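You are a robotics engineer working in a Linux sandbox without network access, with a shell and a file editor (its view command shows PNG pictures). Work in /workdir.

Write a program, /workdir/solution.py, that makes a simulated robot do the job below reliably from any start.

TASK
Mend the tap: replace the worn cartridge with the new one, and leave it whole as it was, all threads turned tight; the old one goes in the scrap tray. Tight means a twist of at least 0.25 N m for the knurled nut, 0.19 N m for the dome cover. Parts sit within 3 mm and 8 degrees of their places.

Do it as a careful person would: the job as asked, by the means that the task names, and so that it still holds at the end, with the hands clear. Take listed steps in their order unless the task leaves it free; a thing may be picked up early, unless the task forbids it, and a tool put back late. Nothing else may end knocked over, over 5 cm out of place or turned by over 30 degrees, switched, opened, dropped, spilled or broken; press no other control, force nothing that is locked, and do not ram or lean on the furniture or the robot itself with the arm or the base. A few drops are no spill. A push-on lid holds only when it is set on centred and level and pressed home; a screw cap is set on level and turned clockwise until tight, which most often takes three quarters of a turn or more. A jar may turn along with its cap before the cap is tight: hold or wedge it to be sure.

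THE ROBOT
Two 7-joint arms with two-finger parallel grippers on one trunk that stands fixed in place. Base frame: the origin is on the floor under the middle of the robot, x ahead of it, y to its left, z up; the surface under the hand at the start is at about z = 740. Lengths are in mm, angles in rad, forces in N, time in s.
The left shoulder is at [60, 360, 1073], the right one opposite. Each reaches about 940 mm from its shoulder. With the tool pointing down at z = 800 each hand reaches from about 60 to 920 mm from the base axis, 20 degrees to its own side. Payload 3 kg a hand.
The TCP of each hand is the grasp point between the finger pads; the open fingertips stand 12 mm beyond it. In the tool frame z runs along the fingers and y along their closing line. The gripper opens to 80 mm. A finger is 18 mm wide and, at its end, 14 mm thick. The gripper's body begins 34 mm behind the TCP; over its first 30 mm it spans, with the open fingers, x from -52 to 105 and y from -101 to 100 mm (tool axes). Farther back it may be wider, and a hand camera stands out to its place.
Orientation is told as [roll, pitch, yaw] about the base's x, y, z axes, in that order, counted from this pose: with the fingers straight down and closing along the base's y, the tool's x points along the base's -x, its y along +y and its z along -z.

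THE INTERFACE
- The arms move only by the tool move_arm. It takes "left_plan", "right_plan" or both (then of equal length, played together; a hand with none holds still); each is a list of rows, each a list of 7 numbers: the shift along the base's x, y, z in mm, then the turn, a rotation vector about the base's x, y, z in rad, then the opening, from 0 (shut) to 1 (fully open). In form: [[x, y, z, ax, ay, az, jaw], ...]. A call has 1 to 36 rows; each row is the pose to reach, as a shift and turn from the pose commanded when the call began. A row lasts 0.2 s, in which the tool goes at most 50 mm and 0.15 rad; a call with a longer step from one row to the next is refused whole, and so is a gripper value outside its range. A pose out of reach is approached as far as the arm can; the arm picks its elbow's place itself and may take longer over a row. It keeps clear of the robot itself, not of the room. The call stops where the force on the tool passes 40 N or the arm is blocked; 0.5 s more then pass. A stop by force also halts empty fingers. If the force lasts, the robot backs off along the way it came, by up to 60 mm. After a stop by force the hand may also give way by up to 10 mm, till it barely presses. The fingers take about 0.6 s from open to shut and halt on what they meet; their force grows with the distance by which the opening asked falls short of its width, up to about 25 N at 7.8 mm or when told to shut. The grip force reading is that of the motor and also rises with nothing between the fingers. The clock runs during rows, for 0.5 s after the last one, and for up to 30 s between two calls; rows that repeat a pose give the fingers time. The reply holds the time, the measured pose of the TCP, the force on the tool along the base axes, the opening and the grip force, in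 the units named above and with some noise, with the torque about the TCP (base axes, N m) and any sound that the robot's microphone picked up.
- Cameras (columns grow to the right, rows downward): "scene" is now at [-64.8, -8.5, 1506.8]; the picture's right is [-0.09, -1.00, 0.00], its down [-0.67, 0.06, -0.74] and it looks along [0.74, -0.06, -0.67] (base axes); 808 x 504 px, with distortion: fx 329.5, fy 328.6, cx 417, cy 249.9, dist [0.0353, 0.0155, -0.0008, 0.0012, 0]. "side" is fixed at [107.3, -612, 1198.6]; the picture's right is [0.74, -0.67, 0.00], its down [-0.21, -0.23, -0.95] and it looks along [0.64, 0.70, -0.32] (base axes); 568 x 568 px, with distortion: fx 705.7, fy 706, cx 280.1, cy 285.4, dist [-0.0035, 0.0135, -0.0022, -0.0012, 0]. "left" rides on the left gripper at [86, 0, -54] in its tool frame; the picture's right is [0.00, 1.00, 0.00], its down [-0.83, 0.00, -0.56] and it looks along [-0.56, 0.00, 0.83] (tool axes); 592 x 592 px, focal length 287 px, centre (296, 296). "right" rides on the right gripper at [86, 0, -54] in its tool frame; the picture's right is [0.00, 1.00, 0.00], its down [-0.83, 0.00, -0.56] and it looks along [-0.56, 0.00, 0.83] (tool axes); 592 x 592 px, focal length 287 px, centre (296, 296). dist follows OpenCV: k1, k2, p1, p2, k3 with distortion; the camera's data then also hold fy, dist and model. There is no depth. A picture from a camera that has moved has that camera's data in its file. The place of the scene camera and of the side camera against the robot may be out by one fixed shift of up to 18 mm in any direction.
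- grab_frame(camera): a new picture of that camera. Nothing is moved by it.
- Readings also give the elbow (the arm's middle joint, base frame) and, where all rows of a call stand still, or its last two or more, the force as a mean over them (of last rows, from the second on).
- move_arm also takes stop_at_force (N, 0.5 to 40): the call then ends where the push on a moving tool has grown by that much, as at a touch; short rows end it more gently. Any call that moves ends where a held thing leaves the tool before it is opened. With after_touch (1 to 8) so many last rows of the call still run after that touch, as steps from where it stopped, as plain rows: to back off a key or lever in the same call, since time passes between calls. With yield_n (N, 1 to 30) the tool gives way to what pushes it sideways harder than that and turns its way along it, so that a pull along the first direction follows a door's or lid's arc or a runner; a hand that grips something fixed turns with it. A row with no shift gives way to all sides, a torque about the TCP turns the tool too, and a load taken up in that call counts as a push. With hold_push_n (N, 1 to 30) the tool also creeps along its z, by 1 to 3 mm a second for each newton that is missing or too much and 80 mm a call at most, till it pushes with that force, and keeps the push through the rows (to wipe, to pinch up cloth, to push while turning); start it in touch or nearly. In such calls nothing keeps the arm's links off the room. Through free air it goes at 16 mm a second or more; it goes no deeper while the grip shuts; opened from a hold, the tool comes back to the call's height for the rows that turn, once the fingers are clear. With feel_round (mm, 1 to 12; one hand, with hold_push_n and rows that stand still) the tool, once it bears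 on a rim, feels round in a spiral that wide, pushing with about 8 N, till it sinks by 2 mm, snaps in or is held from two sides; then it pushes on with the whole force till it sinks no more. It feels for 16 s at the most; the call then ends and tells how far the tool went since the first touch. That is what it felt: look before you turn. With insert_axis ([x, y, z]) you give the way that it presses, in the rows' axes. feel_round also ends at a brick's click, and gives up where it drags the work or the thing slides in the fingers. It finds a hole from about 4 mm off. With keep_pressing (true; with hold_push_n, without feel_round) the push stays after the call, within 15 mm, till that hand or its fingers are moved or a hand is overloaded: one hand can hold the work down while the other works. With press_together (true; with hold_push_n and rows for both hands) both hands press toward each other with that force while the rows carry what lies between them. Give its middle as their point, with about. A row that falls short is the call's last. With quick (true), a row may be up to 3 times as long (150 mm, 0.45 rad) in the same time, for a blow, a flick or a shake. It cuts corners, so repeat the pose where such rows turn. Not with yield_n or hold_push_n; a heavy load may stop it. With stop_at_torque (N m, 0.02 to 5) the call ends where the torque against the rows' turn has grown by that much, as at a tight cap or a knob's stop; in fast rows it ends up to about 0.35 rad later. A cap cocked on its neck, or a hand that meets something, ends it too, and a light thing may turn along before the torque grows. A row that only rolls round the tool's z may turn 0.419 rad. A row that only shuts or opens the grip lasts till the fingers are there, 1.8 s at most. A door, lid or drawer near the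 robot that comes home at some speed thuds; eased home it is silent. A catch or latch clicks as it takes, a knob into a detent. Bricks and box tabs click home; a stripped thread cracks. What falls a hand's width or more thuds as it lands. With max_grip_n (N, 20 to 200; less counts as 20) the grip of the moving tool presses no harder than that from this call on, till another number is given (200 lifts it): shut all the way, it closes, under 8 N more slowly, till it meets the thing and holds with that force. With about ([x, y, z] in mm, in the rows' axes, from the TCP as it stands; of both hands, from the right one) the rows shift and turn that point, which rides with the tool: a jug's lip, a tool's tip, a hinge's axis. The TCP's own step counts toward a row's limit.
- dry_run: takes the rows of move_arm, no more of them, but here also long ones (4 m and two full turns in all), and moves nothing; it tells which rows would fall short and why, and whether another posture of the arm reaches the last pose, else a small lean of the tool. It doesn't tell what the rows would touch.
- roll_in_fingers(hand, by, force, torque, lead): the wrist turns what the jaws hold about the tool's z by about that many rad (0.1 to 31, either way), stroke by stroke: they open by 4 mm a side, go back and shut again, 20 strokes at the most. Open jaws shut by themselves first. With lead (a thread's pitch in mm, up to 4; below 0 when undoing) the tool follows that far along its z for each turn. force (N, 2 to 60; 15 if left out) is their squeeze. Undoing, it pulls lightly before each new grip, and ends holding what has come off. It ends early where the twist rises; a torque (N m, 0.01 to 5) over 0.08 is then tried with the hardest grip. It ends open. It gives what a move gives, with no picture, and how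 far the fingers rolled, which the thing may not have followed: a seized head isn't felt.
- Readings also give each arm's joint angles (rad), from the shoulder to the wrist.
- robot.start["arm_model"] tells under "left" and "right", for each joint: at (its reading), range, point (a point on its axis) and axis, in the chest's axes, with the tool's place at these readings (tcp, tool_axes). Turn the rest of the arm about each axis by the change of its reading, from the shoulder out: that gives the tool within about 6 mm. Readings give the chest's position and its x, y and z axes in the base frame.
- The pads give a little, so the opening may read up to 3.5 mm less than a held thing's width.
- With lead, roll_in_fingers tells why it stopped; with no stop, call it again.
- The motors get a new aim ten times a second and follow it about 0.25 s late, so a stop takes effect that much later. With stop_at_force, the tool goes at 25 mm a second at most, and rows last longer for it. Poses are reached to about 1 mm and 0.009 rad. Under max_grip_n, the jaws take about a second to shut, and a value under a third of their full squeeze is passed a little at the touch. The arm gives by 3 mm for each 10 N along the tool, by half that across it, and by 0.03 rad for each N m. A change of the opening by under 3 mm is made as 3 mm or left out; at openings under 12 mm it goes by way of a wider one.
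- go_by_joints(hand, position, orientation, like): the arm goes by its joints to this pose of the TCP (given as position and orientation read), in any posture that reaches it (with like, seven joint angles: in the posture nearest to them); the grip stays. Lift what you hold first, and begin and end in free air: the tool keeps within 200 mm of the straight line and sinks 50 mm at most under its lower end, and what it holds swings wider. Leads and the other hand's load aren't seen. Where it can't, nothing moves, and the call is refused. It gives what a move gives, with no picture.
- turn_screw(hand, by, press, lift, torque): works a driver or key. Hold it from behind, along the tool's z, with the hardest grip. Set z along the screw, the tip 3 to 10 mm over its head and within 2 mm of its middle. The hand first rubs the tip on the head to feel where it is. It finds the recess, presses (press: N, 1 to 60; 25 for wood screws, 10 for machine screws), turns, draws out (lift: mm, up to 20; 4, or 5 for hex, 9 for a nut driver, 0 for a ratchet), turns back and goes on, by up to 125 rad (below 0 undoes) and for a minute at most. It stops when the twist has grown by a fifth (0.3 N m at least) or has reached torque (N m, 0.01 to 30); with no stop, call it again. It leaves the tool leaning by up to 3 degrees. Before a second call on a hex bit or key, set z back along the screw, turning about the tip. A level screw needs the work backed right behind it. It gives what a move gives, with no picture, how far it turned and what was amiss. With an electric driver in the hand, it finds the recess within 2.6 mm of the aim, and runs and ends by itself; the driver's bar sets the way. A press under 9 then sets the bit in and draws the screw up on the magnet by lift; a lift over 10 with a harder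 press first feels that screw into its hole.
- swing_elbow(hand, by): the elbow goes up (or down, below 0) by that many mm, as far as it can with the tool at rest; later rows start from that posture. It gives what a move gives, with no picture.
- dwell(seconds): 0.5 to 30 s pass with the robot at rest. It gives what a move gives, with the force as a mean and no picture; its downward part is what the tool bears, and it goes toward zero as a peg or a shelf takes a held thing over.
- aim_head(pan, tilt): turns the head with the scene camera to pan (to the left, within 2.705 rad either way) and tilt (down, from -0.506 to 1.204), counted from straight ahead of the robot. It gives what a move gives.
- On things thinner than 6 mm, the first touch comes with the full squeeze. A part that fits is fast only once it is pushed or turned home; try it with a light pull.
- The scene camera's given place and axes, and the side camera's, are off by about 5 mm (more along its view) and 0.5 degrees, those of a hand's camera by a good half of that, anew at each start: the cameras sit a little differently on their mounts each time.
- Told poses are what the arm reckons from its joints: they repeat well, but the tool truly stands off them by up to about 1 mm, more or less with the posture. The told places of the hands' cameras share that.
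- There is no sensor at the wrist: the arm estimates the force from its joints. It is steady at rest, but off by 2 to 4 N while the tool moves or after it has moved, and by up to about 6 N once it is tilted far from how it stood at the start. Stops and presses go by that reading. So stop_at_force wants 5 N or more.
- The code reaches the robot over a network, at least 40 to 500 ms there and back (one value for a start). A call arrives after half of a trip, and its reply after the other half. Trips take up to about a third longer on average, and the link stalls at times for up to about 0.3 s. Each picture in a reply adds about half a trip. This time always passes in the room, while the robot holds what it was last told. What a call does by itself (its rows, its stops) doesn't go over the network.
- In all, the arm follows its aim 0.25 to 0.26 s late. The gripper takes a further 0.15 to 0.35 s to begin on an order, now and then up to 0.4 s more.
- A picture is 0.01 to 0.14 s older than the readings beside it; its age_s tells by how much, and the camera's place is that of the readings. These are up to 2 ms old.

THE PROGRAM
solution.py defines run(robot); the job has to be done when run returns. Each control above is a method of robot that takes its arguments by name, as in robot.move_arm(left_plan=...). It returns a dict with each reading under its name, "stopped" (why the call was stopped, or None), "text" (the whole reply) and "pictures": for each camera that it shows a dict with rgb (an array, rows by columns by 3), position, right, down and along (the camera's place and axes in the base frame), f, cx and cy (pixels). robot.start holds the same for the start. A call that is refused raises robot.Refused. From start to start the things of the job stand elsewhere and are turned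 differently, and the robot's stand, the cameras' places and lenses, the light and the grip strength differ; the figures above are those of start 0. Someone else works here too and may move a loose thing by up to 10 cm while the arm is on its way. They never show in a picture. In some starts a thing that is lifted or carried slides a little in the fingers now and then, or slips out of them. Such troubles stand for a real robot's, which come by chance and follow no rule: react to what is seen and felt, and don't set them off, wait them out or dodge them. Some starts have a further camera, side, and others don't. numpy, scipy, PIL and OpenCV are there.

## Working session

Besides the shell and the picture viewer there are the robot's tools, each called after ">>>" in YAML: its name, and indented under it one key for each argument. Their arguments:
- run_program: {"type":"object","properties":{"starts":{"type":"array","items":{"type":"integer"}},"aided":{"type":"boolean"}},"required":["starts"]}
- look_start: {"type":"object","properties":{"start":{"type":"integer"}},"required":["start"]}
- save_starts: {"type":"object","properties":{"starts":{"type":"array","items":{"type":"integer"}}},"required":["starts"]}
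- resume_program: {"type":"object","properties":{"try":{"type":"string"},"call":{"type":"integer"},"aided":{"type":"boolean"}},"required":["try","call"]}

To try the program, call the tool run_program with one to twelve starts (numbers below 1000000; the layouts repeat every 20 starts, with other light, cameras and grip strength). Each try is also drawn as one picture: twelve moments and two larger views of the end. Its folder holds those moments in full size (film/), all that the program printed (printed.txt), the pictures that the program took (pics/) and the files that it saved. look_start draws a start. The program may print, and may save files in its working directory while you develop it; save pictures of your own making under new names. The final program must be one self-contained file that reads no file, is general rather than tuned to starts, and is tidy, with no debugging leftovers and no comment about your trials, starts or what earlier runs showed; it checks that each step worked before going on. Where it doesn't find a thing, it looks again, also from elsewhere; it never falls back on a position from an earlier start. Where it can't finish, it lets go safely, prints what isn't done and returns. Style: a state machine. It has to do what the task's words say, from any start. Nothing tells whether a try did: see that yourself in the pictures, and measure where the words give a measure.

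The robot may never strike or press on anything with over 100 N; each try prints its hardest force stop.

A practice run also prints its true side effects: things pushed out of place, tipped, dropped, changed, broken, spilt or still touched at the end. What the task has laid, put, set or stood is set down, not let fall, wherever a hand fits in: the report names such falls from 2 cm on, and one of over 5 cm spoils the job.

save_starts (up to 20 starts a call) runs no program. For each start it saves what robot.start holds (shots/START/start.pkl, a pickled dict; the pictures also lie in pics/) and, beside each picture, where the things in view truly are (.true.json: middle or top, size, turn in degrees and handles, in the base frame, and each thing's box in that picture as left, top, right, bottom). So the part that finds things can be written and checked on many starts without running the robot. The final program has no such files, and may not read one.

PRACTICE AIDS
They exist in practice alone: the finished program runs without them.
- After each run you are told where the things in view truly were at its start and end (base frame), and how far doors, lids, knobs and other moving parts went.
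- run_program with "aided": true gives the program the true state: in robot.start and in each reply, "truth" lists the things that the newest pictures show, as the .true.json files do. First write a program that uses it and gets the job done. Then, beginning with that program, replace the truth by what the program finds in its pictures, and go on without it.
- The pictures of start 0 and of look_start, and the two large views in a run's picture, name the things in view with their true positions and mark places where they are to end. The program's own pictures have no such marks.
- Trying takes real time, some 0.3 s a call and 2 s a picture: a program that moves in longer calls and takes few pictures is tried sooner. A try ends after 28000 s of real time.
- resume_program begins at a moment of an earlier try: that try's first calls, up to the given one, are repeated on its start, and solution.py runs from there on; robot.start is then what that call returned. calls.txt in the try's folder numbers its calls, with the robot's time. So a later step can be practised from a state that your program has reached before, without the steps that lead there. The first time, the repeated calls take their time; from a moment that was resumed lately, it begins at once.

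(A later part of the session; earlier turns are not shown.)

```bash
cd /workdir && ls && ls dev runs | tail -120 && wc -l src/*.py && cat build.py
```

```text
build.py
dev
pics
runs
shots
solution.py
src
start0
tab.py
v
028_start13
028_start15
028_start17
028_start18
028_start19
028_start3
028_start5
028_start6
028_start8
029_start13
030_start8
031_start8
032_start8
033_start8
034_start40
034_start41
034_start42
034_start43
034_start44
034_start45
034_start46
034_start47
034_start48
034_start49
034_start50
034_start51
035_start51
036_start51
037_start51
038_start41
039_start6
040_start17
041_start10
041_start12
041_start13
041_start14
041_start16
041_start19
041_start2
041_start3
041_start4
041_start7
041_start8
041_start9
042_start13
043_start3
044_start72
044_start73
044_start74
044_start75
044_start76
044_start77
044_start78
044_start79
044_start80
044_start81
044_start82
044_start83
045_start84
045_start85
045_start86
045_start87
045_start88
045_start89
045_start90
045_start91
046_start88
047_start88
048_start88
049_start0
049_start1
049_start11
049_start13
049_start16
049_start18
049_start19
049_start2
049_start5
049_start6
049_start8
049_start9
050_start5
051_start100
051_start101
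051_start102
051_start103
051_start92
051_start93
051_start94
051_start95
051_start96
051_start97
051_start98
051_start99
052_start104
052_start105
052_start106
052_start107
052_start108
052_start109
052_start110
052_start111
052_start112
052_start113
052_start114
052_start115
053_start107
054_start110
055_start110
056_start0
056_start10
056_start12
056_start14
056_start15
056_start17
056_start19
056_start3
056_start4
056_start7
057_start19
   121 src/p0_head.py
   202 src/p1_kit.py
   442 src/p2_sight.py
   231 src/p3_arm.py
  1209 src/p4_job.py
  2205 total
import sys,glob,pickle,base64
# build.py [dev] [resume runs/X call] [exp file]
a=sys.argv[1:]
s='\n'.join(open(f).read().rstrip('\n')+'\n' for f in sorted(glob.glob('/workdir/src/p[0-9]*.py')))
if a:
    s+=open('/workdir/dev/hooks.py').read()
    s+='import base64\nMODEL=pickle.loads(base64.b64decode(%r))\n'%base64.b64encode(pickle.dumps(pickle.load(open('/workdir/shots/0/start.pkl','rb'))['arm_model']))
    if 'resume' in a:
        i=a.index('resume'); d=pickle.load(open('%s/s%03d.pkl'%(a[i+1],int(a[i+2])),'rb')); d['call']=int(a[i+2]); d['model']=pickle.load(open('/workdir/shots/0/start.pkl','rb'))['arm_model']
        s+='import base64\nRESUME=pickle.loads(base64.b64decode(%r))\n'%base64.b64encode(pickle.dumps(d))
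    if 'exp' in a: s+=open(a[a.index('exp')+1]).read()
compile(s,'solution.py','exec'); open('/workdir/solution.py','w').write(s); print(len(s.split('\n')),'lines')
```

```bash
cd /workdir && cat src/p4_job.py | head -520
```

```text
# ------------------------------------------------------------------- the job

class State(Enum):
    FIND_TAP = auto()
    MEASURE = auto()
    FIND_KIT = auto()
    CHOOSE = auto()
    TAKE_OFF = auto()
    HAND_OVER = auto()
    PUT_DOWN = auto()
    CHECK_PLACE = auto()
    PICK_UP = auto()
    DRAG = auto()
    SEAT = auto()
    FASTEN = auto()
    RECOVER = auto()
    GIVE_UP = auto()
    WITHDRAW = auto()
    END = auto()


MENDED = [NEW, NUT, DOME, LEVER]
LOOK_ALIKE = {NUT, DOME, LEVER}
TRAVEL_HEIGHT = 200.0       # of the TCP above the board: the fingers clear the lever
MOST_LEAN = 0.85            # of a hand that works on the board
MEETING_PLACES = lattice((130,), (-120, 120), (235,))       # for two hands, in the tap's frame
TOPPLED = pitched(np.pi / 2)        # the attitude that a fallen part is taken to have till it is seen
FARTHEST_BEHIND = 132.0     # from the tap, at which a fallen part is looked for
DRAG_LENGTH = 36.0
HANDLE_OPENING = 36.0
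UNDER_HANDLE = 2.0          # the TCP above the lever's foot, where a finger passes under its handle
STROKE = 2.4                # one turn of the wrist on a thread
TWIST_MARGIN = 1.4          # a measured twist counts from so many times what is asked for
END_TWIST = 0.6             # is only met at the very end of a thread, N m
STEM_PLAY = 0.03            # by which the cartridge may stand turned against the tap
FIRM_PRESS = 25.0           # on the lever, even if it snaps sooner
FAILURES_ALLOWED = 5        # of one step with one part
STEPS_ALLOWED = 250


class Job:
    def __init__(self, robot):
        self.robot = robot
        self.arms = [Arm(robot, 'left'), Arm(robot, 'right')]
        self.board = TABLE_HEIGHT + BOARD_THICKNESS
        self.measured = False                       # the board's height has been felt
        self.tap = self.tray = None
        self.stack = [WORN, NUT, DOME, LEVER]       # what is on the tap, from the bottom up
        self.loose = {}                             # where the other parts were last known to be
        self.tight = {NUT, DOME}                    # whose threads are turned tight
        self.fastened = set()                       # put back and seen to be home
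        self.scrapped = False
        self.part = None                            # the part being worked on
        self.held = None                            # its pose in the hand, while it is held
        self.spot = None                            # where it is to be put down; None for the tray
        self.astray = False                         # it has not yet been seen in a proper place
        self.proud = 0.0                            # how high it stands if it fell back on the tap
        self.slipped = False                        # it has just left the fingers
        self.retakes = 0                            # tries left to set it down properly after a fall
        self.stance, self.bad_stances = None, []    # that of this step, and those that led to trouble

    def run(self, state=State.FIND_TAP):
        failures, steps = Counter(), 0
        while state is not State.END:
            steps, self.stance = steps + 1, None
            try:
                state = getattr(self, state.name.lower())()
            except (Trouble, self.robot.Refused, ValueError, cv2.error) as trouble:
                print(f'{state.name}: {trouble}')
                self.slipped |= isinstance(trouble, Slip)
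                if self.stance and not self.slipped:
                    self.bad_stances.append(self.stance)
                failures[state, self.part] += 1
                if state in (State.GIVE_UP, State.WITHDRAW):
                    state = State.END
                else:
                    state = State.RECOVER if failures[state, self.part] <= FAILURES_ALLOWED else State.GIVE_UP
            if state in (State.CHOOSE, State.CHECK_PLACE) and steps > STEPS_ALLOWED:
                state = State.GIVE_UP
        self.report()

    def report(self):
        missing = [f'the {part.name} is not fast in its place' for part in MENDED if part not in self.fastened]
        if not self.scrapped:
            missing.append('the worn cartridge is not in the scrap tray')
        print('Not done: ' + '; '.join(missing) + '.' if missing else 'The tap is mended.')

    # ---- the lie of the land

    def in_tray(self, points):
        return (abs(self.tray.inward(points)[..., :2]) < TRAY.edges[:, :2].max(0)).all(-1)

    def ground(self, points):
        """These points, set on what lies under them: block, tray, board or table."""
        x, y, _ = self.tap.inward(points).T
        height = np.select([(abs(x - 15) < 70) & (abs(y) < 100),
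                            self.in_tray(points) if self.tray else False,
                            (abs(x - 70) < 160) & (abs(y) < 440)],
                           [BLOCK_HEIGHT, TRAY_FLOOR, 0.0], -BOARD_THICKNESS)
        return points * [1, 1, 0] + np.multiply.outer(self.board + height, UP)

    def obstacles(self, without=None):
        """Points all over what a hand could run into."""
        loose = {part: pose.outward(part.whole.cloud) for part, pose in self.loose.items()}
        # A part that has rolled off the board's back shows that the room is free as far as it lies.
        rearmost = min((self.tap.inward(cloud)[:, 0].min() for cloud in loose.values()), default=0.0)
        backdrop = BACKDROP + [np.clip(rearmost + ROOM_BEHIND, -50, 0), 0, 0]
        clouds = [self.tap.outward(np.vstack([tap_shape(self.stack).cloud, TAP_BULK, backdrop]))]
        if self.tray:
            clouds.append(self.tray.outward(TRAY.cloud))
        return np.vstack(clouds + [cloud for part, cloud in loose.items() if part is not without])

    def seat_pose(self, part):
        return self.tap.along(part.seat)

    def stands_on_board(self, pose):
        return pose.tilt < 0.01 and abs(pose.position[2] - self.board) < 2

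    def may_lie_at(self, part, middles):
        """Whether a part can have its middle at these points: not far behind the board, and not in another part."""
        possible = self.tap.inward(middles)[..., 0] > -FARTHEST_BEHIND
        for other, place in self.loose.items():
            if other is not part:
                possible &= np.linalg.norm(middles - place.along(other.middle).position, axis=-1) > 20
        return possible

    def is_possible(self, part, pose):
        """Whether a part can lie there, and is not sunk in what is under it."""
        points = pose.outward(part.whole.cloud)
        ground = np.min([self.ground(points + play)[:, 2] for play in lattice((-5, 5), (-5, 5))], axis=0)
        return self.may_lie_at(part, pose.along(part.middle).position) and (ground - points[:, 2]).max() < 13

    # ---- moving about

    @property
    def travel_height(self):
        hanging = -self.held.outward(self.part.whole.cloud)[:, 2].min() if self.held else 0.0
        return self.board + max(TRAVEL_HEIGHT, hanging + 165)

    def rise(self):
        arm = self.arm
        if arm.aim.position[2] < self.travel_height:
            arm.go(at_height(arm.aim.position, self.travel_height), step=25)

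    def travel(self, point, yaw, opening=None):
        """Up, across and down to an upright pose at or above the travel height."""
        self.rise()
        if np.hypot(self.arm.lean, self.arm.cant) > 0.5:
            self.arm.go(lean=0.0, cant=0.0)
        self.arm.go(at_height(point, max(point[2], self.travel_height)), yaw, lean=0.0, cant=0.0, opening=opening)
        if self.held:
            self.check_grip()

    def hover(self, stance, above, opening=None):
        """Bring the hand over a stance, tilted as it will be there."""
        tilt = dict(lean=stance.lean, cant=stance.cant)
        point = stance.point + above * stance.way_out / stance.way_out[2]
        self.travel(point, stance.yaw, opening)
        if np.hypot(stance.lean, stance.cant) > 0.2:
            self.arm.go(**tilt)
        self.arm.go(point, step=25, **tilt)

    def feel_down(self, point, step, force):
        """Lower the TCP toward a point; True if the hand comes to stand on something first."""
        for _ in range(4):
            if not self.arm.move(point, step=step, stop_at_force=force):
                return False
            if self.is_blocked():
                break
        return True

    def is_blocked(self):
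        """After a stop by force: whether the hand really stands on something."""
        arm = self.arm
        height = arm.pose.position[2]
        arm.shift(-2.5, step=1.5)
        blocked = arm.pose.position[2] > height - 1.0
        arm.shift(2.5 if blocked else 0.0)
        return blocked

    def rest_place(self, arm):
        return np.array([400.0, arm.shoulder[1] * 1.35, self.board + 340])

    def park(self):
        """Take the empty hand to its resting place, and the arm to an easy posture."""
        self.travel(self.rest_place(self.arm), 0.0)
        if self.arm.upper_arm_roll > 0.6:
            self.arm.untwist()

    def use(self, arm):
        """Make this the working arm; the other one goes out of its way."""
        for other in self.arms:
            if other is not arm and apart(other.aim.position, self.rest_place(other)) > 10:
                self.arm = other
                self.park()
        self.arm = arm

    def nearest_arm(self, point):
        return min(self.arms, key=lambda arm: arm.stretch(point))

    def best_stance(self, options, opening, floor):
        """Of these pairs of a cost and a stance over a floor, the best that has room and is in reach."""
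        arm, ranked = self.arm, []
        obstacles = self.obstacles(self.part)
        obstacles = obstacles[obstacles[:, 2] > floor + 2]
        for cost, stance in options:
            stance.yaw = arm.wrist_yaw(stance.yaw, stance.point)
            axes, way_out = stance.axes, stance.way_out
            room = min(clearance(obstacles, Pose(stance.point + out * way_out + above * UP, axes), opening)
                       for out, above in ((0, 0), (30, 0), (40, 25), (40, 60), (40, 110)))
            if room > 3:
                cost += 60 * sum(apart(stance.point, other.point) < 30 and abs(stance.yaw - other.yaw) < 0.6
                                 for other in self.bad_stances)
                ranked.append((cost + 4 * abs(stance.yaw - 0.5 * arm.easy_yaw(stance.point)) - min(room, 25),
                               stance))
        ranked.sort(key=lambda entry: entry[0])
        self.stance = next((stance for _, stance in ranked[:80] if arm.can_reach(stance, self.travel_height)), None)
        return self.stance

    # ---- looking

    def look_down(self, point, ahead=CAMERA_BEHIND, higher=0.0, yaw=None):
        """A view of a point from above, with the TCP `ahead` of it (86 puts the camera right over it)."""
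        arm, obstacles = self.arm, self.obstacles()
        height = self.travel_height + higher
        wanted = arm.yaw if yaw is None else yaw
        options = []
        for turn, nearer, _ in lattice(span(np.pi, 0.3), (0, 30, 60)):
            option = arm.wrist_yaw(wanted + turn, point)
            place = at_height(point, height) + ahead * heading(option)
            nearer += max(0.0, arm.stretch(place) - EASY_REACH + 10)
            place = place + nearer * at_height(arm.shoulder - place, 0) / arm.stretch(place)
            if clearance(obstacles, Pose(place, hand_axes(option)), FULL_OPENING) > 8:
                options.append((abs(option - wanted) + nearer / 10, Stance(place, option)))
        for _, stance in sorted(options, key=lambda entry: entry[0]):
            if arm.can_reach(stance, height):
                self.travel(stance.point, stance.yaw)
                return arm.look() if arm.board_tint.any() else self.white_balanced(self.tap.position)
        raise OutOfSight('no place to look from is in reach')

    def white_balanced(self, near):
        """A view in which the board beside this point sets the camera's idea of colours."""
        view = self.arm.look()
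        tint = view.usual_tint(near + lattice(np.arange(-200, 60, 10), span(420, 10)))
        self.arm.board_tint = self.arm.board_tint + tint
        view.tint -= tint
        return view

    def look_at_tap(self, yaw=None):
        """Bring the tap's pose up to date, and return the view."""
        yaw = self.arm.yaw if yaw is None else yaw
        for turn in (0.0, 0.9, -0.9):
            view = self.look_down(self.tap.position, 70, yaw=yaw + turn)
            pose = track_tap(view, self.stack, self.tap)
            if pose:
                self.tap = Pose(at_height(pose.position, self.board), pose.axes)
                return view
            found = find_tap(self.look_down(self.tap.position, 0, 100), self.stack, self.tap.position, 150)
            if found and found[0][0] > 0.4:
                self.tap = Pose(at_height(found[1].position, self.board), found[1].axes)
        raise Trouble('the tap does not look as it should')

    def reach_for(self, point):
        """With an empty hand, get ready to look at this point: with the other arm if it is too far."""
        if self.held:
            return
        if self.arm.stretch(point) > EASY_REACH + 60:
            self.use(self.nearest_arm(point))
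        if not self.arm.calibrated:
            self.fit_camera(*self.views_round_tap(), 0.3)
        if self.arm.upper_arm_roll > 1.25:
            self.park()

    def search_points(self, last):
        """Where to look for a thing: its last place, then all over the board."""
        points = self.tap.outward(np.vstack([lattice((70,), (-110, 110, -330, 330)),
                                             lattice((-20, 190), (-150, 150))]))
        if last is None:
            return list(points)
        return [last.position] + sorted(points, key=lambda point: apart(point, last.position))

    def behind_tap(self, view, points):
        """Whether the camera's lines of sight to these points pass through the tap."""
        shares = np.linspace(0, 1, 40)[:, None, None]
        probes = self.tap.inward(points + shares * (view.camera.position - points))
        return ((np.hypot(probes[..., 0], probes[..., 1]) < 28) & (probes[..., 2] < 150)).any(0)

    def locate(self, part):
        """Find a loose part, and measure its pose."""
        pose = next(filter(None, self.sightings(part, self.loose.get(part))), None)
        if pose is None:
            raise Trouble(f'the {part.name} is not to be found')
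        self.loose[part] = pose
        return pose

    def sightings(self, part, last):
        """Tries at finding a loose part, the likeliest first; each gives its pose or None."""
        stood = last is None or last.tilt < 0.3
        if last and apart(last.position, self.tap.position) < 90:
            yield self.measure_on_tap(part)
        if last:
            with suppress(OutOfSight):
                yield self.measure_at(part, last.along(part.middle).position, stood)
        leads, tried = [], []
        for point in self.search_points(last):
            with suppress(OutOfSight):
                self.reach_for(point)
                view = self.look_down(point, 0, 40)
                ground = self.ground(point + lattice(span(188, 4), span(188, 4)))
                in_question = self.may_lie_at(part, ground + 12 * UP) & ~self.behind_tap(view, ground)
                leads += find_resting(view, part, ground[in_question])
            for _ in range(2):
                middle = best_lead(leads, tried)
                if middle is not None:
                    tried.append(middle)
                    with suppress(OutOfSight):
                        yield self.measure_at(part, middle, stood)

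    def measure_at(self, part, middle, stood):
        """The pose of a part with its middle near this point, or None.  `stood` tells that it is likely upright."""
        pose = stood and self.measure_standing(part, middle)
        if pose:
            return pose
        views = self.two_views(middle)
        pose = find_askew(views, part, middle + 6 * UP, 18, partial(self.is_possible, part))
        if pose is None or self.is_mistaken(views, part, pose):
            return None
        return (pose.tilt < 0.25 and self.measure_standing(part, pose.position)) or pose

    def is_mistaken(self, views, part, pose):
        """Whether what was taken for a part looks more like another one, which has then been moved there."""
        middle = pose.along(part.middle).position
        for other in self.loose:
            if other is not part and {part, other} <= LOOK_ALIKE:
                rival = find_askew(views, other, middle, 9,
                                   lambda rival: np.linalg.norm(rival.along(other.middle).position - middle) < 15)
                if rival and resemblance(views, other, rival) > resemblance(views, part, pose):
                    self.loose[other] = rival
                    return True
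        return False

    def measure_standing(self, part, point):
        """The pose of a part that stands upright near this point, measured from straight above; or None."""
        for _ in range(3):
            self.reach_for(point)
            view = self.look_down(point)
            for other, place in self.loose.items():
                if other is not part:
                    view.pass_over(place.outward(other.whole.cloud))
            pose = find_standing(view, part, self.ground(point), 120)
            if pose is None or self.behind_tap(view, pose.position[None])[0]:
                break
            point = pose.position
            if apart(point, view.camera.position) < 14 and abs(self.ground(point) - point)[2] < 2:
                return pose
        return None

    def two_views(self, point):
        """Views of a point from two sides, both clear of the tap."""
        self.reach_for(point)
        toward_tap = np.arctan2(*(self.tap.position - point)[1::-1])
        yaw = toward_tap if 20 < apart(point, self.tap.position) < 200 else self.arm.easy_yaw(point)
        views = [self.look_down(point, 20, yaw=yaw + turn) for turn in (-1.1, 1.1)]
        if apart(*(view.camera.position for view in views)) < 60:       # the hand has had no room to turn
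            aside = np.copysign(90, self.tap.inward(point)[1]) * self.tap.axes[:, 1]
            with suppress(OutOfSight):
                views[1] = self.look_down(point + aside, 20)
        return views

    def measure_on_tap(self, part):
        """The pose of a part that has fallen back on to the tap, squarely or not; or None."""
        views = self.two_views(self.tap.position)
        pose = find_on_stem(views, self.tap) if part is LEVER else find_seated(views, part, self.stack, self.tap)
        if pose:
            return pose
        over = self.seat_pose(part).along(part.middle + 27).position
        pose = find_askew(views, part, over, 27, partial(self.is_possible, part))
        return None if pose and self.is_seated(part, pose) else pose

    def is_seated(self, part, pose):
        """Whether a part at this pose sits on the tap as it would just before it is fastened."""
        x, y, z = self.seat_pose(part).inward(pose.position)
        return part is not LEVER and np.hypot(x, y) < 4 and z < 12 and pose.tilt < 0.15

    def locate_tray(self):
        for point in self.search_points(self.tray):
            for _ in range(2):
                self.reach_for(point)
                pose = find_tray(self.look_down(point, 20, 30), at_height(point, self.board), 250)
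                if pose is None:
                    break
                self.tray, seen_at = pose, point
                point = pose.position
                if apart(point, seen_at) < 120:
                    return
        raise Trouble('the scrap tray is not to be found')

    def free_spots(self, arms):
        """Places for the part that these arms reach, the best first: roomy, near, and back from the front edge."""
        taken = cKDTree(self.obstacles(self.part)[:, :2])
        busy = self.tray.position if self.tray else self.tap.position
        wanted = HANDLE_LENGTH + 10 if self.part is LEVER else 68
        ranked = []
        for place in lattice(np.arange(0, 190, 20), span(380, 20)):
            point = self.tap.outward(place)
            room, stretch = taken.query(point[:2])[0], max(arm.stretch(point) for arm in arms)
            if room > 58 and stretch < EASY_REACH - 20 and not (self.tray and self.in_tray(point)):
                ranked.append((apart(point, self.tap.position) - 0.3 * apart(point, busy) + 0.5 * stretch
                               + 1.5 * max(0, 460 - min(arm.stretch(point) for arm in arms))
                               + 8 * max(0, wanted - room) + 150 * (abs(place[1]) < 170)
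                               + 2 * max(0, place[0] - 120), point))
        return [point for _, point in sorted(ranked, key=lambda entry: entry[0])]

    def free_spot(self, arms):
        """The best of those places that is seen to be bare."""
        view = None
        for point in self.free_spots(arms):
            patch = point + np.vstack([ring(radius, 0, 24)[:, :3] for radius in (8, 20, 32, 44)])
            if not (view and apart(point, view.camera.position) < 170
                    and view.shows(view.project(patch), 5).all()):
                view = self.look_down(point, 20, 20)
            if view.made_of('beige', patch).mean() > 0.97:
                return point
        raise Trouble('there is no free place on the board')

    # ---- states: getting to know the place

    def find_tap(self):
        for view in self.first_views():
            centre = np.array([600.0, 0.0, self.board])
            view.tint -= view.usual_tint(centre + lattice(span(200, 10), span(450, 10)))
            guess = find_tap(view, self.stack, centre, 380)
            if guess is None or guess[0][0] < 0.3:
                continue
            self.use(self.nearest_arm(guess[1].position))
            self.travel(at_height(guess[1].position, self.board + 310), 0.0, FULL_OPENING)
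            found = find_tap(self.white_balanced(guess[1].position), self.stack, guess[1].position, 150)
            if found and found[0][0] > 0.45:
                self.tap = found[1]
                return State.MEASURE
        raise Trouble('the tap is not to be found')

    def first_views(self):
        """Views to search for the tap in: from where the cameras are, then from over the table."""
        for arm in self.arms:
            yield arm.look()
        yield View(self.robot.grab_frame(camera='scene')['pictures']['scene'], False)
        for point in lattice((620, 480), (150, -150, 400, -400), (self.board + 380,)):
            self.use(self.nearest_arm(point))
            self.travel(point, 0.0, FULL_OPENING)
            yield self.arm.look()

    def views_round_tap(self):
        """Views of the tap from all round, and its rough pose."""
        arm = self.arm
        middle = arm.easy_yaw(self.tap.position)
        self.look_down(self.tap.position, 0, 110, yaw=middle)
        views = [self.white_balanced(self.tap.position)]
        found = find_tap(views[0], self.stack, self.tap.position, 120)
        if not found or found[0][0] < 0.4:
            raise Trouble('the tap does not look as it should')
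        over = at_height(found[1].position, self.board + 230)
        over += max(0.0, arm.stretch(over) - 720) * unit(at_height(arm.shoulder - over, 0))
        for yaw in middle + np.array([1.8, 0.6, -0.6, -1.8]):
            self.travel(over + 40 * heading(yaw), yaw)
            views.append(arm.look())
        return views, Pose(at_height(found[1].position, self.board), found[1].axes)

    def fit_camera(self, views, rough, height_spread):
        """Find how the working arm's camera sits on its hand, and the tap's pose with it."""
        shape = tap_shape(self.stack)
        mount, pose = calibrate(views, shape, rough, height_spread)
        if np.median([match(view, shape, pose)[0] for view in views]) < 0.5:
            raise Trouble('the views of the tap do not agree')
        self.arm.mount, self.arm.calibrated, self.tap = mount, True, pose

    def measure(self):
        """Calibrate the camera on the tap, and feel how high the board is."""
        views, rough = self.views_round_tap()
        self.fit_camera(views, rough, 10)
        self.board = self.tap.position[2]
        spot = self.free_spot([self.arm]) + FINGERTIP * UP
        stance = self.best_stance([(0, Stance(spot, yaw)) for yaw in span(np.pi, 0.2)], 0, self.board)
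        if stance is None:
            raise Trouble('there is no room to feel for the board')
        self.hover(stance, 14, opening=0)
        if not self.feel_down(spot - 12 * UP, 1.0, 6):
            raise Trouble('the board is not where it seemed to be')
        self.board = self.arm.pose.position[2] - FINGERTIP
        self.arm.shift(30, opening=FULL_OPENING)
        self.fit_camera(views, Pose(at_height(self.tap.position, self.board), self.tap.axes), 0.3)
        self.measured = True
        return State.FIND_KIT

    def find_kit(self):
        self.locate(NEW)
        self.locate_tray()
        return State.CHOOSE

    def choose(self):
        """Decide which part is next."""
        if self.astray:
            return State.CHECK_PLACE
        if WORN in self.stack:
            self.part = self.stack[-1]
            return State.TAKE_OFF
        if self.stack and self.stack[-1] not in self.fastened:
            self.part = self.stack[-1]
            return State.FASTEN
        if not self.scrapped or len(self.stack) < len(MENDED):
            self.part = MENDED[len(self.stack)] if self.scrapped else WORN
            return State.PICK_UP
        return State.WITHDRAW

    def stretch_to_goal(self, arm):
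        return arm.stretch(self.tray_point(arm) if self.part is WORN else self.tap.position)

    def reaches_goal(self, arm):
```

```bash
cd /workdir && sed -n 520,900p src/p4_job.py
```

```text
    def reaches_goal(self, arm):
        return self.stretch_to_goal(arm) < EASY_REACH

    def choose_arm(self, start):
        """Take the arm for the part at this point.  True if it also reaches where the part is to go."""
        able = [arm for arm in self.arms if self.reaches_goal(arm) and arm.stretch(start) < EASY_REACH]
        self.use(min(able, default=self.nearest_arm(start),
                     key=lambda arm: max(arm.stretch(start), self.stretch_to_goal(arm)) - 30 * arm.calibrated))
        self.reach_for(start)
        return bool(able)

    def tray_point(self, arm):
        """A place on the tray's floor: its middle, or a little nearer where that is far from this arm."""
        middle = self.tray.position
        nearer = np.clip(arm.stretch(middle) - EASY_REACH + 30, 0, 20)
        return self.ground(middle + nearer * unit(at_height(arm.shoulder - middle, 0)))

    def choose_spot(self, one_arm):
        """Where the part is to be put down: the tray, a place aside, or one for the other arm to go on from."""
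        if not one_arm:
            return self.free_spot(self.arms)
        return None if self.part is WORN else self.free_spot([self.arm])

    # ---- holding

    @property
    def foot(self):
        """The middle of the held part's foot."""
        return self.arm.pose.outward(self.held.position)

    @property
    def holds_foot(self):
        """Whether the held part is the wrong way round in the hand."""
        return self.held.tilt > np.pi / 2 + 0.3

    def grip(self, **options):
        """Shut the fingers on the part."""
        self.arm.set_fingers(0, **options)
        widest = max(self.part.diameters) if self.astray else self.part.width
        if not self.part.width - 4 < self.arm.opening < widest + 3:
            self.let_go()
            raise Trouble(f'the fingers did not close on the {self.part.name}')

    def let_go(self):
        self.arm.set_fingers(max(self.part.width, self.arm.opening) + 12)
        self.held = None

    def check_grip(self):
        if self.arm.opening < min(self.part.diameters) - 5:
            raise Slip(f'the {self.part.name} is no longer in the fingers')

    def look_at_held(self):
        """Measure how the part sits in the fingers; True if it sits well enough to be fitted."""
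        self.check_grip()
        pose = find_held(self.arm.look(), self.part, self.arm.pose, self.held)
        if pose is None:
            return False
        self.held = pose
        x, _, z = pose.along(self.part.grip).position
        return pose.tilt < 0.06 and abs(x) < 5 and -5 < z < 2.5

    def lower_round(self, point):
        """Bring the open fingers down round the part, with the TCP to this point."""
        if self.feel_down(point, 4, 10):
            raise Trouble(f'something is in the way of the fingers at the {self.part.name}')

    def lower_round_seated(self, yaw, higher=0.0):
        """Bring the open fingers down round the part on the tap."""
        part = self.part
        point = self.seat_pose(part).along(part.grip + higher).position
        top = self.board + max(seated.seat + seated.height for seated in self.stack)
        self.hover(Stance(point, yaw), top + FINGERTIP + 6 - point[2], part.width + 16)
        self.lower_round(point)

    def lever_yaw(self):
        """A yaw at which the fingers take the hub of the lever on the tap, clear of its handle."""
        return self.arm.wrist_yaw(self.tap.yaw + 0.7 * self.arm.outer_side, self.tap.position)

    def lift(self, pose):
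        """Lift the gripped part from this pose till it is clear.  If it sticks, it is left there."""
        arm, part, start = self.arm, self.part, self.arm.aim.position
        self.held, self.astray = pose.seen_from(arm.pose), True
        rise = 12.0
        if apart(pose.position, self.tap.position) < 45:
            top = self.board + max([COLLAR_HEIGHT] + [below.seat + below.height for below in self.stack])
            rise = max(rise, top + 6 - pose.outward(part.shape.cloud)[:, 2].min())
        if all(arm.move(start + rise * UP, step=5, stop_at_force=11) for _ in range(3)):
            self.feel_down(start, 2, 8)
            self.let_go()
            self.loose[part] = pose
            raise Trouble(f'the {part.name} sticks')
        self.loose.pop(part, None)

    # ---- states: taking the tap apart

    def take_off(self):
        part = self.part
        self.spot = self.choose_spot(self.choose_arm(self.tap.position))
        arm = self.arm
        if part is LEVER:
            yaw = self.lever_yaw()
        else:
            yaw = arm.easy_yaw(self.tap.position) - (STROKE / 2 if part.turns else arm.wrist_middle)
        self.look_at_tap(yaw)
        self.lower_round_seated(yaw, 0.0 if part in self.tight else PITCH * part.turns + self.proud)
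        self.fastened.discard(part)
        if part is LEVER:
            arm.go(lean=-0.35)
            with self.block_held_down():
                self.pull_off()
        elif part.turns:
            self.unscrew()
        else:
            self.grip(max_grip_n=200)
        self.stack.pop()
        self.proud = 0.0
        self.lift(Pose(arm.pose.position - part.grip * UP, self.tap.axes))
        self.look_at_held()
        return State.PUT_DOWN

    @contextmanager
    def block_held_down(self):
        """Meanwhile the other hand presses on a corner of the block, if it reaches there."""
        helper, = (arm for arm in self.arms if arm is not self.arm)
        side = -helper.outer_side
        corner = self.tap.outward([70, 85 * side, BLOCK_HEIGHT + FINGERTIP])
        outward = 150 * side * self.tap.axes[:, 1]
        yaw = helper.wrist_yaw(self.tap.yaw - side * np.pi / 2, corner)
        way = [corner + outward + 130 * UP, corner + outward + 45 * UP, corner + 45 * UP, corner + 4 * UP]
        if not helper.can_reach(Stance(corner, yaw), way[2][2]):
            yield
            return
        come = []
        try:
            for point in way:
                come.append(point)
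                helper.go(point, yaw, opening=0)
            helper.move(corner - 8 * UP, step=1.2)
            yield
        finally:
            for point in come[-2::-1]:
                helper.move(point)
            helper.move(self.rest_place(helper), 0.0, opening=FULL_OPENING)

    def pull_off(self):
        """Pull the lever straight up, harder step by step, till it lets go of the stem."""
        arm = self.arm
        self.grip(max_grip_n=200)
        height, force = arm.pose.position[2], arm.push
        arm.listen()
        for _ in range(8):
            arm.shift(2.5, step=1.5)
            if arm.heard('pop') or (arm.pose.position[2] > height + 5 and arm.push > force - 5):
                return
            if arm.pose.position[2] > height + 5:
                break
        arm.move(at_height(arm.aim.position, height), step=1.5)
        self.let_go()
        raise Trouble('the lever does not come off')

    def unscrew(self):
        """Turn the part left stroke by stroke, pulling lightly, till it comes off its thread."""
        arm, part = self.arm, self.part
        lowest = self.seat_pose(part).along(part.grip).position
        first_yaw, climb = arm.yaw, PITCH * STROKE / (2 * np.pi)
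        for _ in range(3 * part.turns + 6):
            self.grip(max_grip_n=200)
            start, height = arm.aim.position, arm.pose.position[2]
            if part in self.tight:
                self.tight.discard(part)
                arm.shift(climb, yaw=first_yaw + STROKE, turn=0.2)
            else:
                arm.shift(3.0)
                stopped = arm.shift(climb, yaw=first_yaw + STROKE, turn=0.4, stop_at_torque=0.5)
                if stopped or arm.pose.position[2] > height + 2.0:
                    if not arm.shift(6, step=2, stop_at_force=8) and arm.pose.position[2] > height + 6:
                        return
            risen = start[2] - lowest[2] + climb * (arm.yaw - first_yaw) / STROKE
            arm.move(lowest + min(risen, PITCH * part.turns) * UP)
            self.let_go()
            arm.move(yaw=first_yaw, turn=0.4)
        raise Trouble(f'the {part.name} does not come off its thread')

    # ---- states: moving loose parts

    def touch_point(self, ground, axes):
        """Where the TCP is when a hand with these axes has the held part standing on this point."""
        part = Pose(np.zeros(3), axes).times(self.held)
        lowest = part.outward(self.part.whole.cloud)[:, 2].min()
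        return ground - at_height(part.along(self.part.waist).position, lowest)

    def landings(self, ground):
        """(cost, stance) of the ways to set the held part down here: the squarer on one end, the better."""
        axis = self.held.axes[:, 2] * (-1 if self.holds_foot else 1)
        pitch = np.arctan2(axis[0], axis[2])
        most = np.clip(-pitch, -MOST_LEAN, MOST_LEAN)
        taken, load = cKDTree(self.obstacles(self.part)[:, :2]), self.held.outward(self.part.whole.cloud)
        for lean in np.linspace(0, most, 1 + round(abs(most) / 0.05)):
            for yaw in span(np.pi, 0.2):
                axes = hand_axes(yaw, lean)
                point = self.touch_point(ground, axes)
                room = taken.query(Pose(point, axes).outward(load)[:, :2])[0].min()
                if room > 10 and (lean == 0 or point[2] - ground[2] > hand_depth(axes, 0) + 0.5):
                    yield 300 * abs(lean + pitch) - min(room, 50), Stance(point, yaw, lean)

    def put_down(self):
        arm, part = self.arm, self.part
        if self.spot is None:
            self.locate_tray()
        ground = self.tray_point(arm) if self.spot is None else self.spot
        stance = self.best_stance(self.landings(ground), part.width + 12, ground[2])
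        if stance is None:
            raise Trouble(f'there is no room to put the {part.name} down')
        self.hover(stance, 45)
        self.look_at_held()
        touch = self.touch_point(ground, arm.aim.axes)
        arm.go(at_height(touch, arm.aim.position[2]))
        if not self.feel_down(touch + 6 * UP, 3, 8):
            self.feel_down(touch - 8 * UP, 1.2, 6)
        self.check_grip()
        if arm.pose.position[2] > touch[2] + 8:
            raise Trouble(f'something is in the way under the {part.name}')
        self.loose[part], self.retakes = arm.pose.times(self.held), 0
        self.let_go()
        self.rise()
        return State.CHECK_PLACE

    def check_place(self):
        """See where a part has come to rest that was put down or has slipped."""
        part = self.part
        if part is WORN and apart(self.loose[part].position, self.tray.position) < 150:
            self.locate_tray()
        pose = self.locate(part)
        middle = pose.along(part.waist).position
        if self.is_seated(part, pose):
            del self.loose[part]
            self.stack.append(part)
            self.proud = pose.position[2] - self.seat_pose(part).position[2] - PITCH * part.turns
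        elif part is WORN and self.in_tray(middle) and middle[2] < self.board + 55:
            if self.retakes:
                self.retakes -= 1
                return State.PICK_UP
            self.scrapped = True
        elif not self.stands_on_board(pose):
            return State.PICK_UP
        self.astray = False
        return State.CHOOSE

    def grips(self, pose, opening, floor):
        """(cost, stance) of the ways to take a part across its waist: the more along its axis, the better."""
        part = self.part
        level = np.arctan2(pose.axes[2, 1], pose.axes[2, 0])
        for spin, angle, low in lattice(level + span(np.pi, np.pi / 16)[1:], span(np.pi, np.pi / 22)[1:],
                                        (False, True) if part is LEVER else (False,)):
            waist = Pose(pose.along(part.waist).position, pose.axes @ turned(spin))
            axes, from_foot = waist.axes @ pitched(angle), abs(angle) > np.pi / 2
            if axes[2, 2] < np.cos(MOST_LEAN + 0.02):
                continue
            height = UNDER_HANDLE if low else 2 * part.waist - part.grip if from_foot else part.grip
            point = pose.along(height).position + 3 * abs(np.sin(angle)) * axes[:, 2]
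            point[2] = max(point[2], floor + hand_depth(axes, opening) + 1.4)
            offset = waist.inward(point)
            if (np.linalg.norm(offset) < 12.5 and abs(offset[0]) < 8
                    and self.clear_of_handle(Pose(point, axes).seen_from(pose))):
                off_axis = np.pi - abs(angle) + 0.4 if from_foot else abs(angle)
                yield 100 * off_axis + 60 * abs(axes[2, 1]) + 40 * low, Stance.of(Pose(point, axes))

    def clear_of_handle(self, hand):
        """Whether the fingers can shut at this pose in the part's frame without meeting a handle."""
        return self.part is not LEVER or clearance(HANDLE, hand, LEVER.width) > 2

    def fitting_grips(self, pose):
        """The upright grips on a standing part from which the wrist can turn it the right way for the tap."""
        point, easy = pose.along(self.part.grip).position, self.arm.easy_yaw(self.tap.position)
        for turn in span(0.6, 0.3) if self.part is LEVER else span(np.pi, 0.2):
            if not self.part.key:
                yield 0, Stance(point, turn)
            elif abs(wrapped(self.tap.yaw + turn - easy)) < self.arm.wrist_play - 0.1:
                # With the camera over the tap, the part should hang beside it or in front of it.
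                yield 20 * max(0, -np.cos(turn)), Stance(point, pose.yaw + turn)

    def floor_and_top(self, pose):
        """The heights between which the part lies at this pose."""
        heights = pose.outward(self.part.whole.cloud)[:, 2]
        return max(heights.min(), self.ground(pose.along(self.part.waist).position)[2]), heights.max()

    def pick_up(self):
        """Take a loose part: to fit it if it can go straight to the tap, else to put it somewhere better."""
        part = self.part
        pose = self.loose[part] if self.astray else self.locate(part)
        finder, opening, stance = self.arm, part.width + 20, None
        one_arm = self.choose_arm(pose.position)
        if self.arm is not finder:
            pose = self.locate(part)
        floor, top = self.floor_and_top(pose)
        if one_arm and part is not WORN and not self.astray and self.stands_on_board(pose):
            stance = self.best_stance(self.fitting_grips(pose), opening, self.board)
        to_fit = stance is not None
        self.spot = pose.position if to_fit else self.choose_spot(one_arm)
        stance = stance or self.best_stance(self.grips(pose, opening, floor), opening, floor)
        if stance is None:
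            return State.DRAG
        self.hover(stance, top + FINGERTIP + 9 - stance.point[2], opening)
        seen = recheck(self.arm.look(), part.shape_at(pose), pose)
        if seen is None:
            raise Trouble(f'the {part.name} is no longer where it was')
        moved = at_height(seen.position - pose.position, 0)
        self.arm.go(self.arm.aim.position + moved)
        self.lower_round(stance.point + moved)
        self.grip(max_grip_n=200)
        self.lift(seen)
        if self.look_at_held() and to_fit:
            return State.SEAT
        return State.HAND_OVER if self.holds_foot else State.PUT_DOWN

    def ways_to_room(self, pose):
        """Level shifts of a part, the best first: far from what stands round it, by a free way, not off the board."""
        middle, (floor, _) = pose.along(self.part.middle).position, self.floor_and_top(pose)
        obstacles = self.obstacles(self.part)
        taken = cKDTree(obstacles[obstacles[:, 2] > floor + 2, :2])

        def merit(shift):
            room = taken.query((middle + np.linspace(0, 1, 6)[:, None] * shift)[:, :2])[0]
            falls = self.ground(middle + shift)[2] < min(self.board, self.ground(middle)[2])
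            forward = shift @ self.tap.axes[:, 0]
            return room.sum() + 0.3 * forward - 50 * max(0, room[0] - room.min() - 2) - 1000 * falls

        return sorted((DRAG_LENGTH * heading(yaw) for yaw in span(np.pi, np.pi / 10)[1:]), key=merit, reverse=True)

    def handle_holds(self, pose):
        """The stances in which the fingers are round the lever's handle."""
        for x, turn, lean in lattice((55, 85), (0, np.pi), span(MOST_LEAN, 0.17)):
            yield Stance(pose.outward([x, 0, 15 + 0.155 * x]), pose.yaw + turn, lean)

    def rear_holds(self, pose, shift):
        """The stances in which the shut fingertips stand close behind a part that is to go this way."""
        cloud, middle = pose.outward(self.part.whole.cloud), pose.along(self.part.middle).position
        floor, _ = self.floor_and_top(pose)
        for yaw, lean, _ in lattice(span(np.pi, 0.2), span(MOST_LEAN, 0.17)):
            axes = hand_axes(yaw, lean)
            tip = -FINGERTIP * axes[:, 2]
            point = at_height(middle - tip, floor + hand_depth(axes, 0) + 3)
            if (point + tip)[2] < middle[2] + 3:
                while clearance(cloud, Pose(point, axes), 0) < 4:
                    point = point - 2 * unit(shift)
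                yield Stance(point, yaw, lean)

    def crown_holds(self, pose):
        """The stances in which the shut fingertips stand on a part's top."""
        crown = at_height(pose.along(self.part.middle).position, pose.outward(self.part.shape.cloud)[:, 2].max())
        for yaw, lean, _ in lattice(span(np.pi, 0.2), span(MOST_LEAN, 0.17)):
            tip = hand_axes(yaw, lean) @ [-9 * np.sign(lean), 0, -FINGERTIP]
            yield Stance(crown - 4 * UP - tip, yaw, lean)

    def hover_to_drag(self, pose, holds, opening):
        """Bring the hand over the most upright of these stances that has room; False if there is none."""
        (floor, top), options = self.floor_and_top(pose), []
        for stance in holds:
            stance.point[2] = max(stance.point[2], floor + hand_depth(stance.axes, opening) + 1.4)
            if stance.point[2] < top + 10:
                options.append((20 * abs(stance.lean), stance))
        stance = self.best_stance(options, opening, floor)
        if stance:
            self.hover(stance, top + FINGERTIP + 9 - stance.point[2], opening)
        return stance is not None

    def get_hold(self, pose):
        """Bring the fingers to a part's handle, rear or top.  Returns the shift that they can give it."""
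        shifts = self.ways_to_room(pose)
        if self.part is LEVER and self.hover_to_drag(pose, self.handle_holds(pose), HANDLE_OPENING):
            self.lower_round(self.stance.point)
            self.arm.set_fingers(0)
            return shifts[0]
        for shift in shifts[:3]:
            if self.hover_to_drag(pose, self.rear_holds(pose, shift), 0):
                self.lower_round(self.stance.point)
                return shift
        if not self.hover_to_drag(pose, self.crown_holds(pose), 0):
            raise Trouble(f'there is no room for the hand at the {self.part.name}')
        if self.feel_down(self.stance.point - 8 * UP, 1.2, 6):
            self.arm.shift(-3.0)
```

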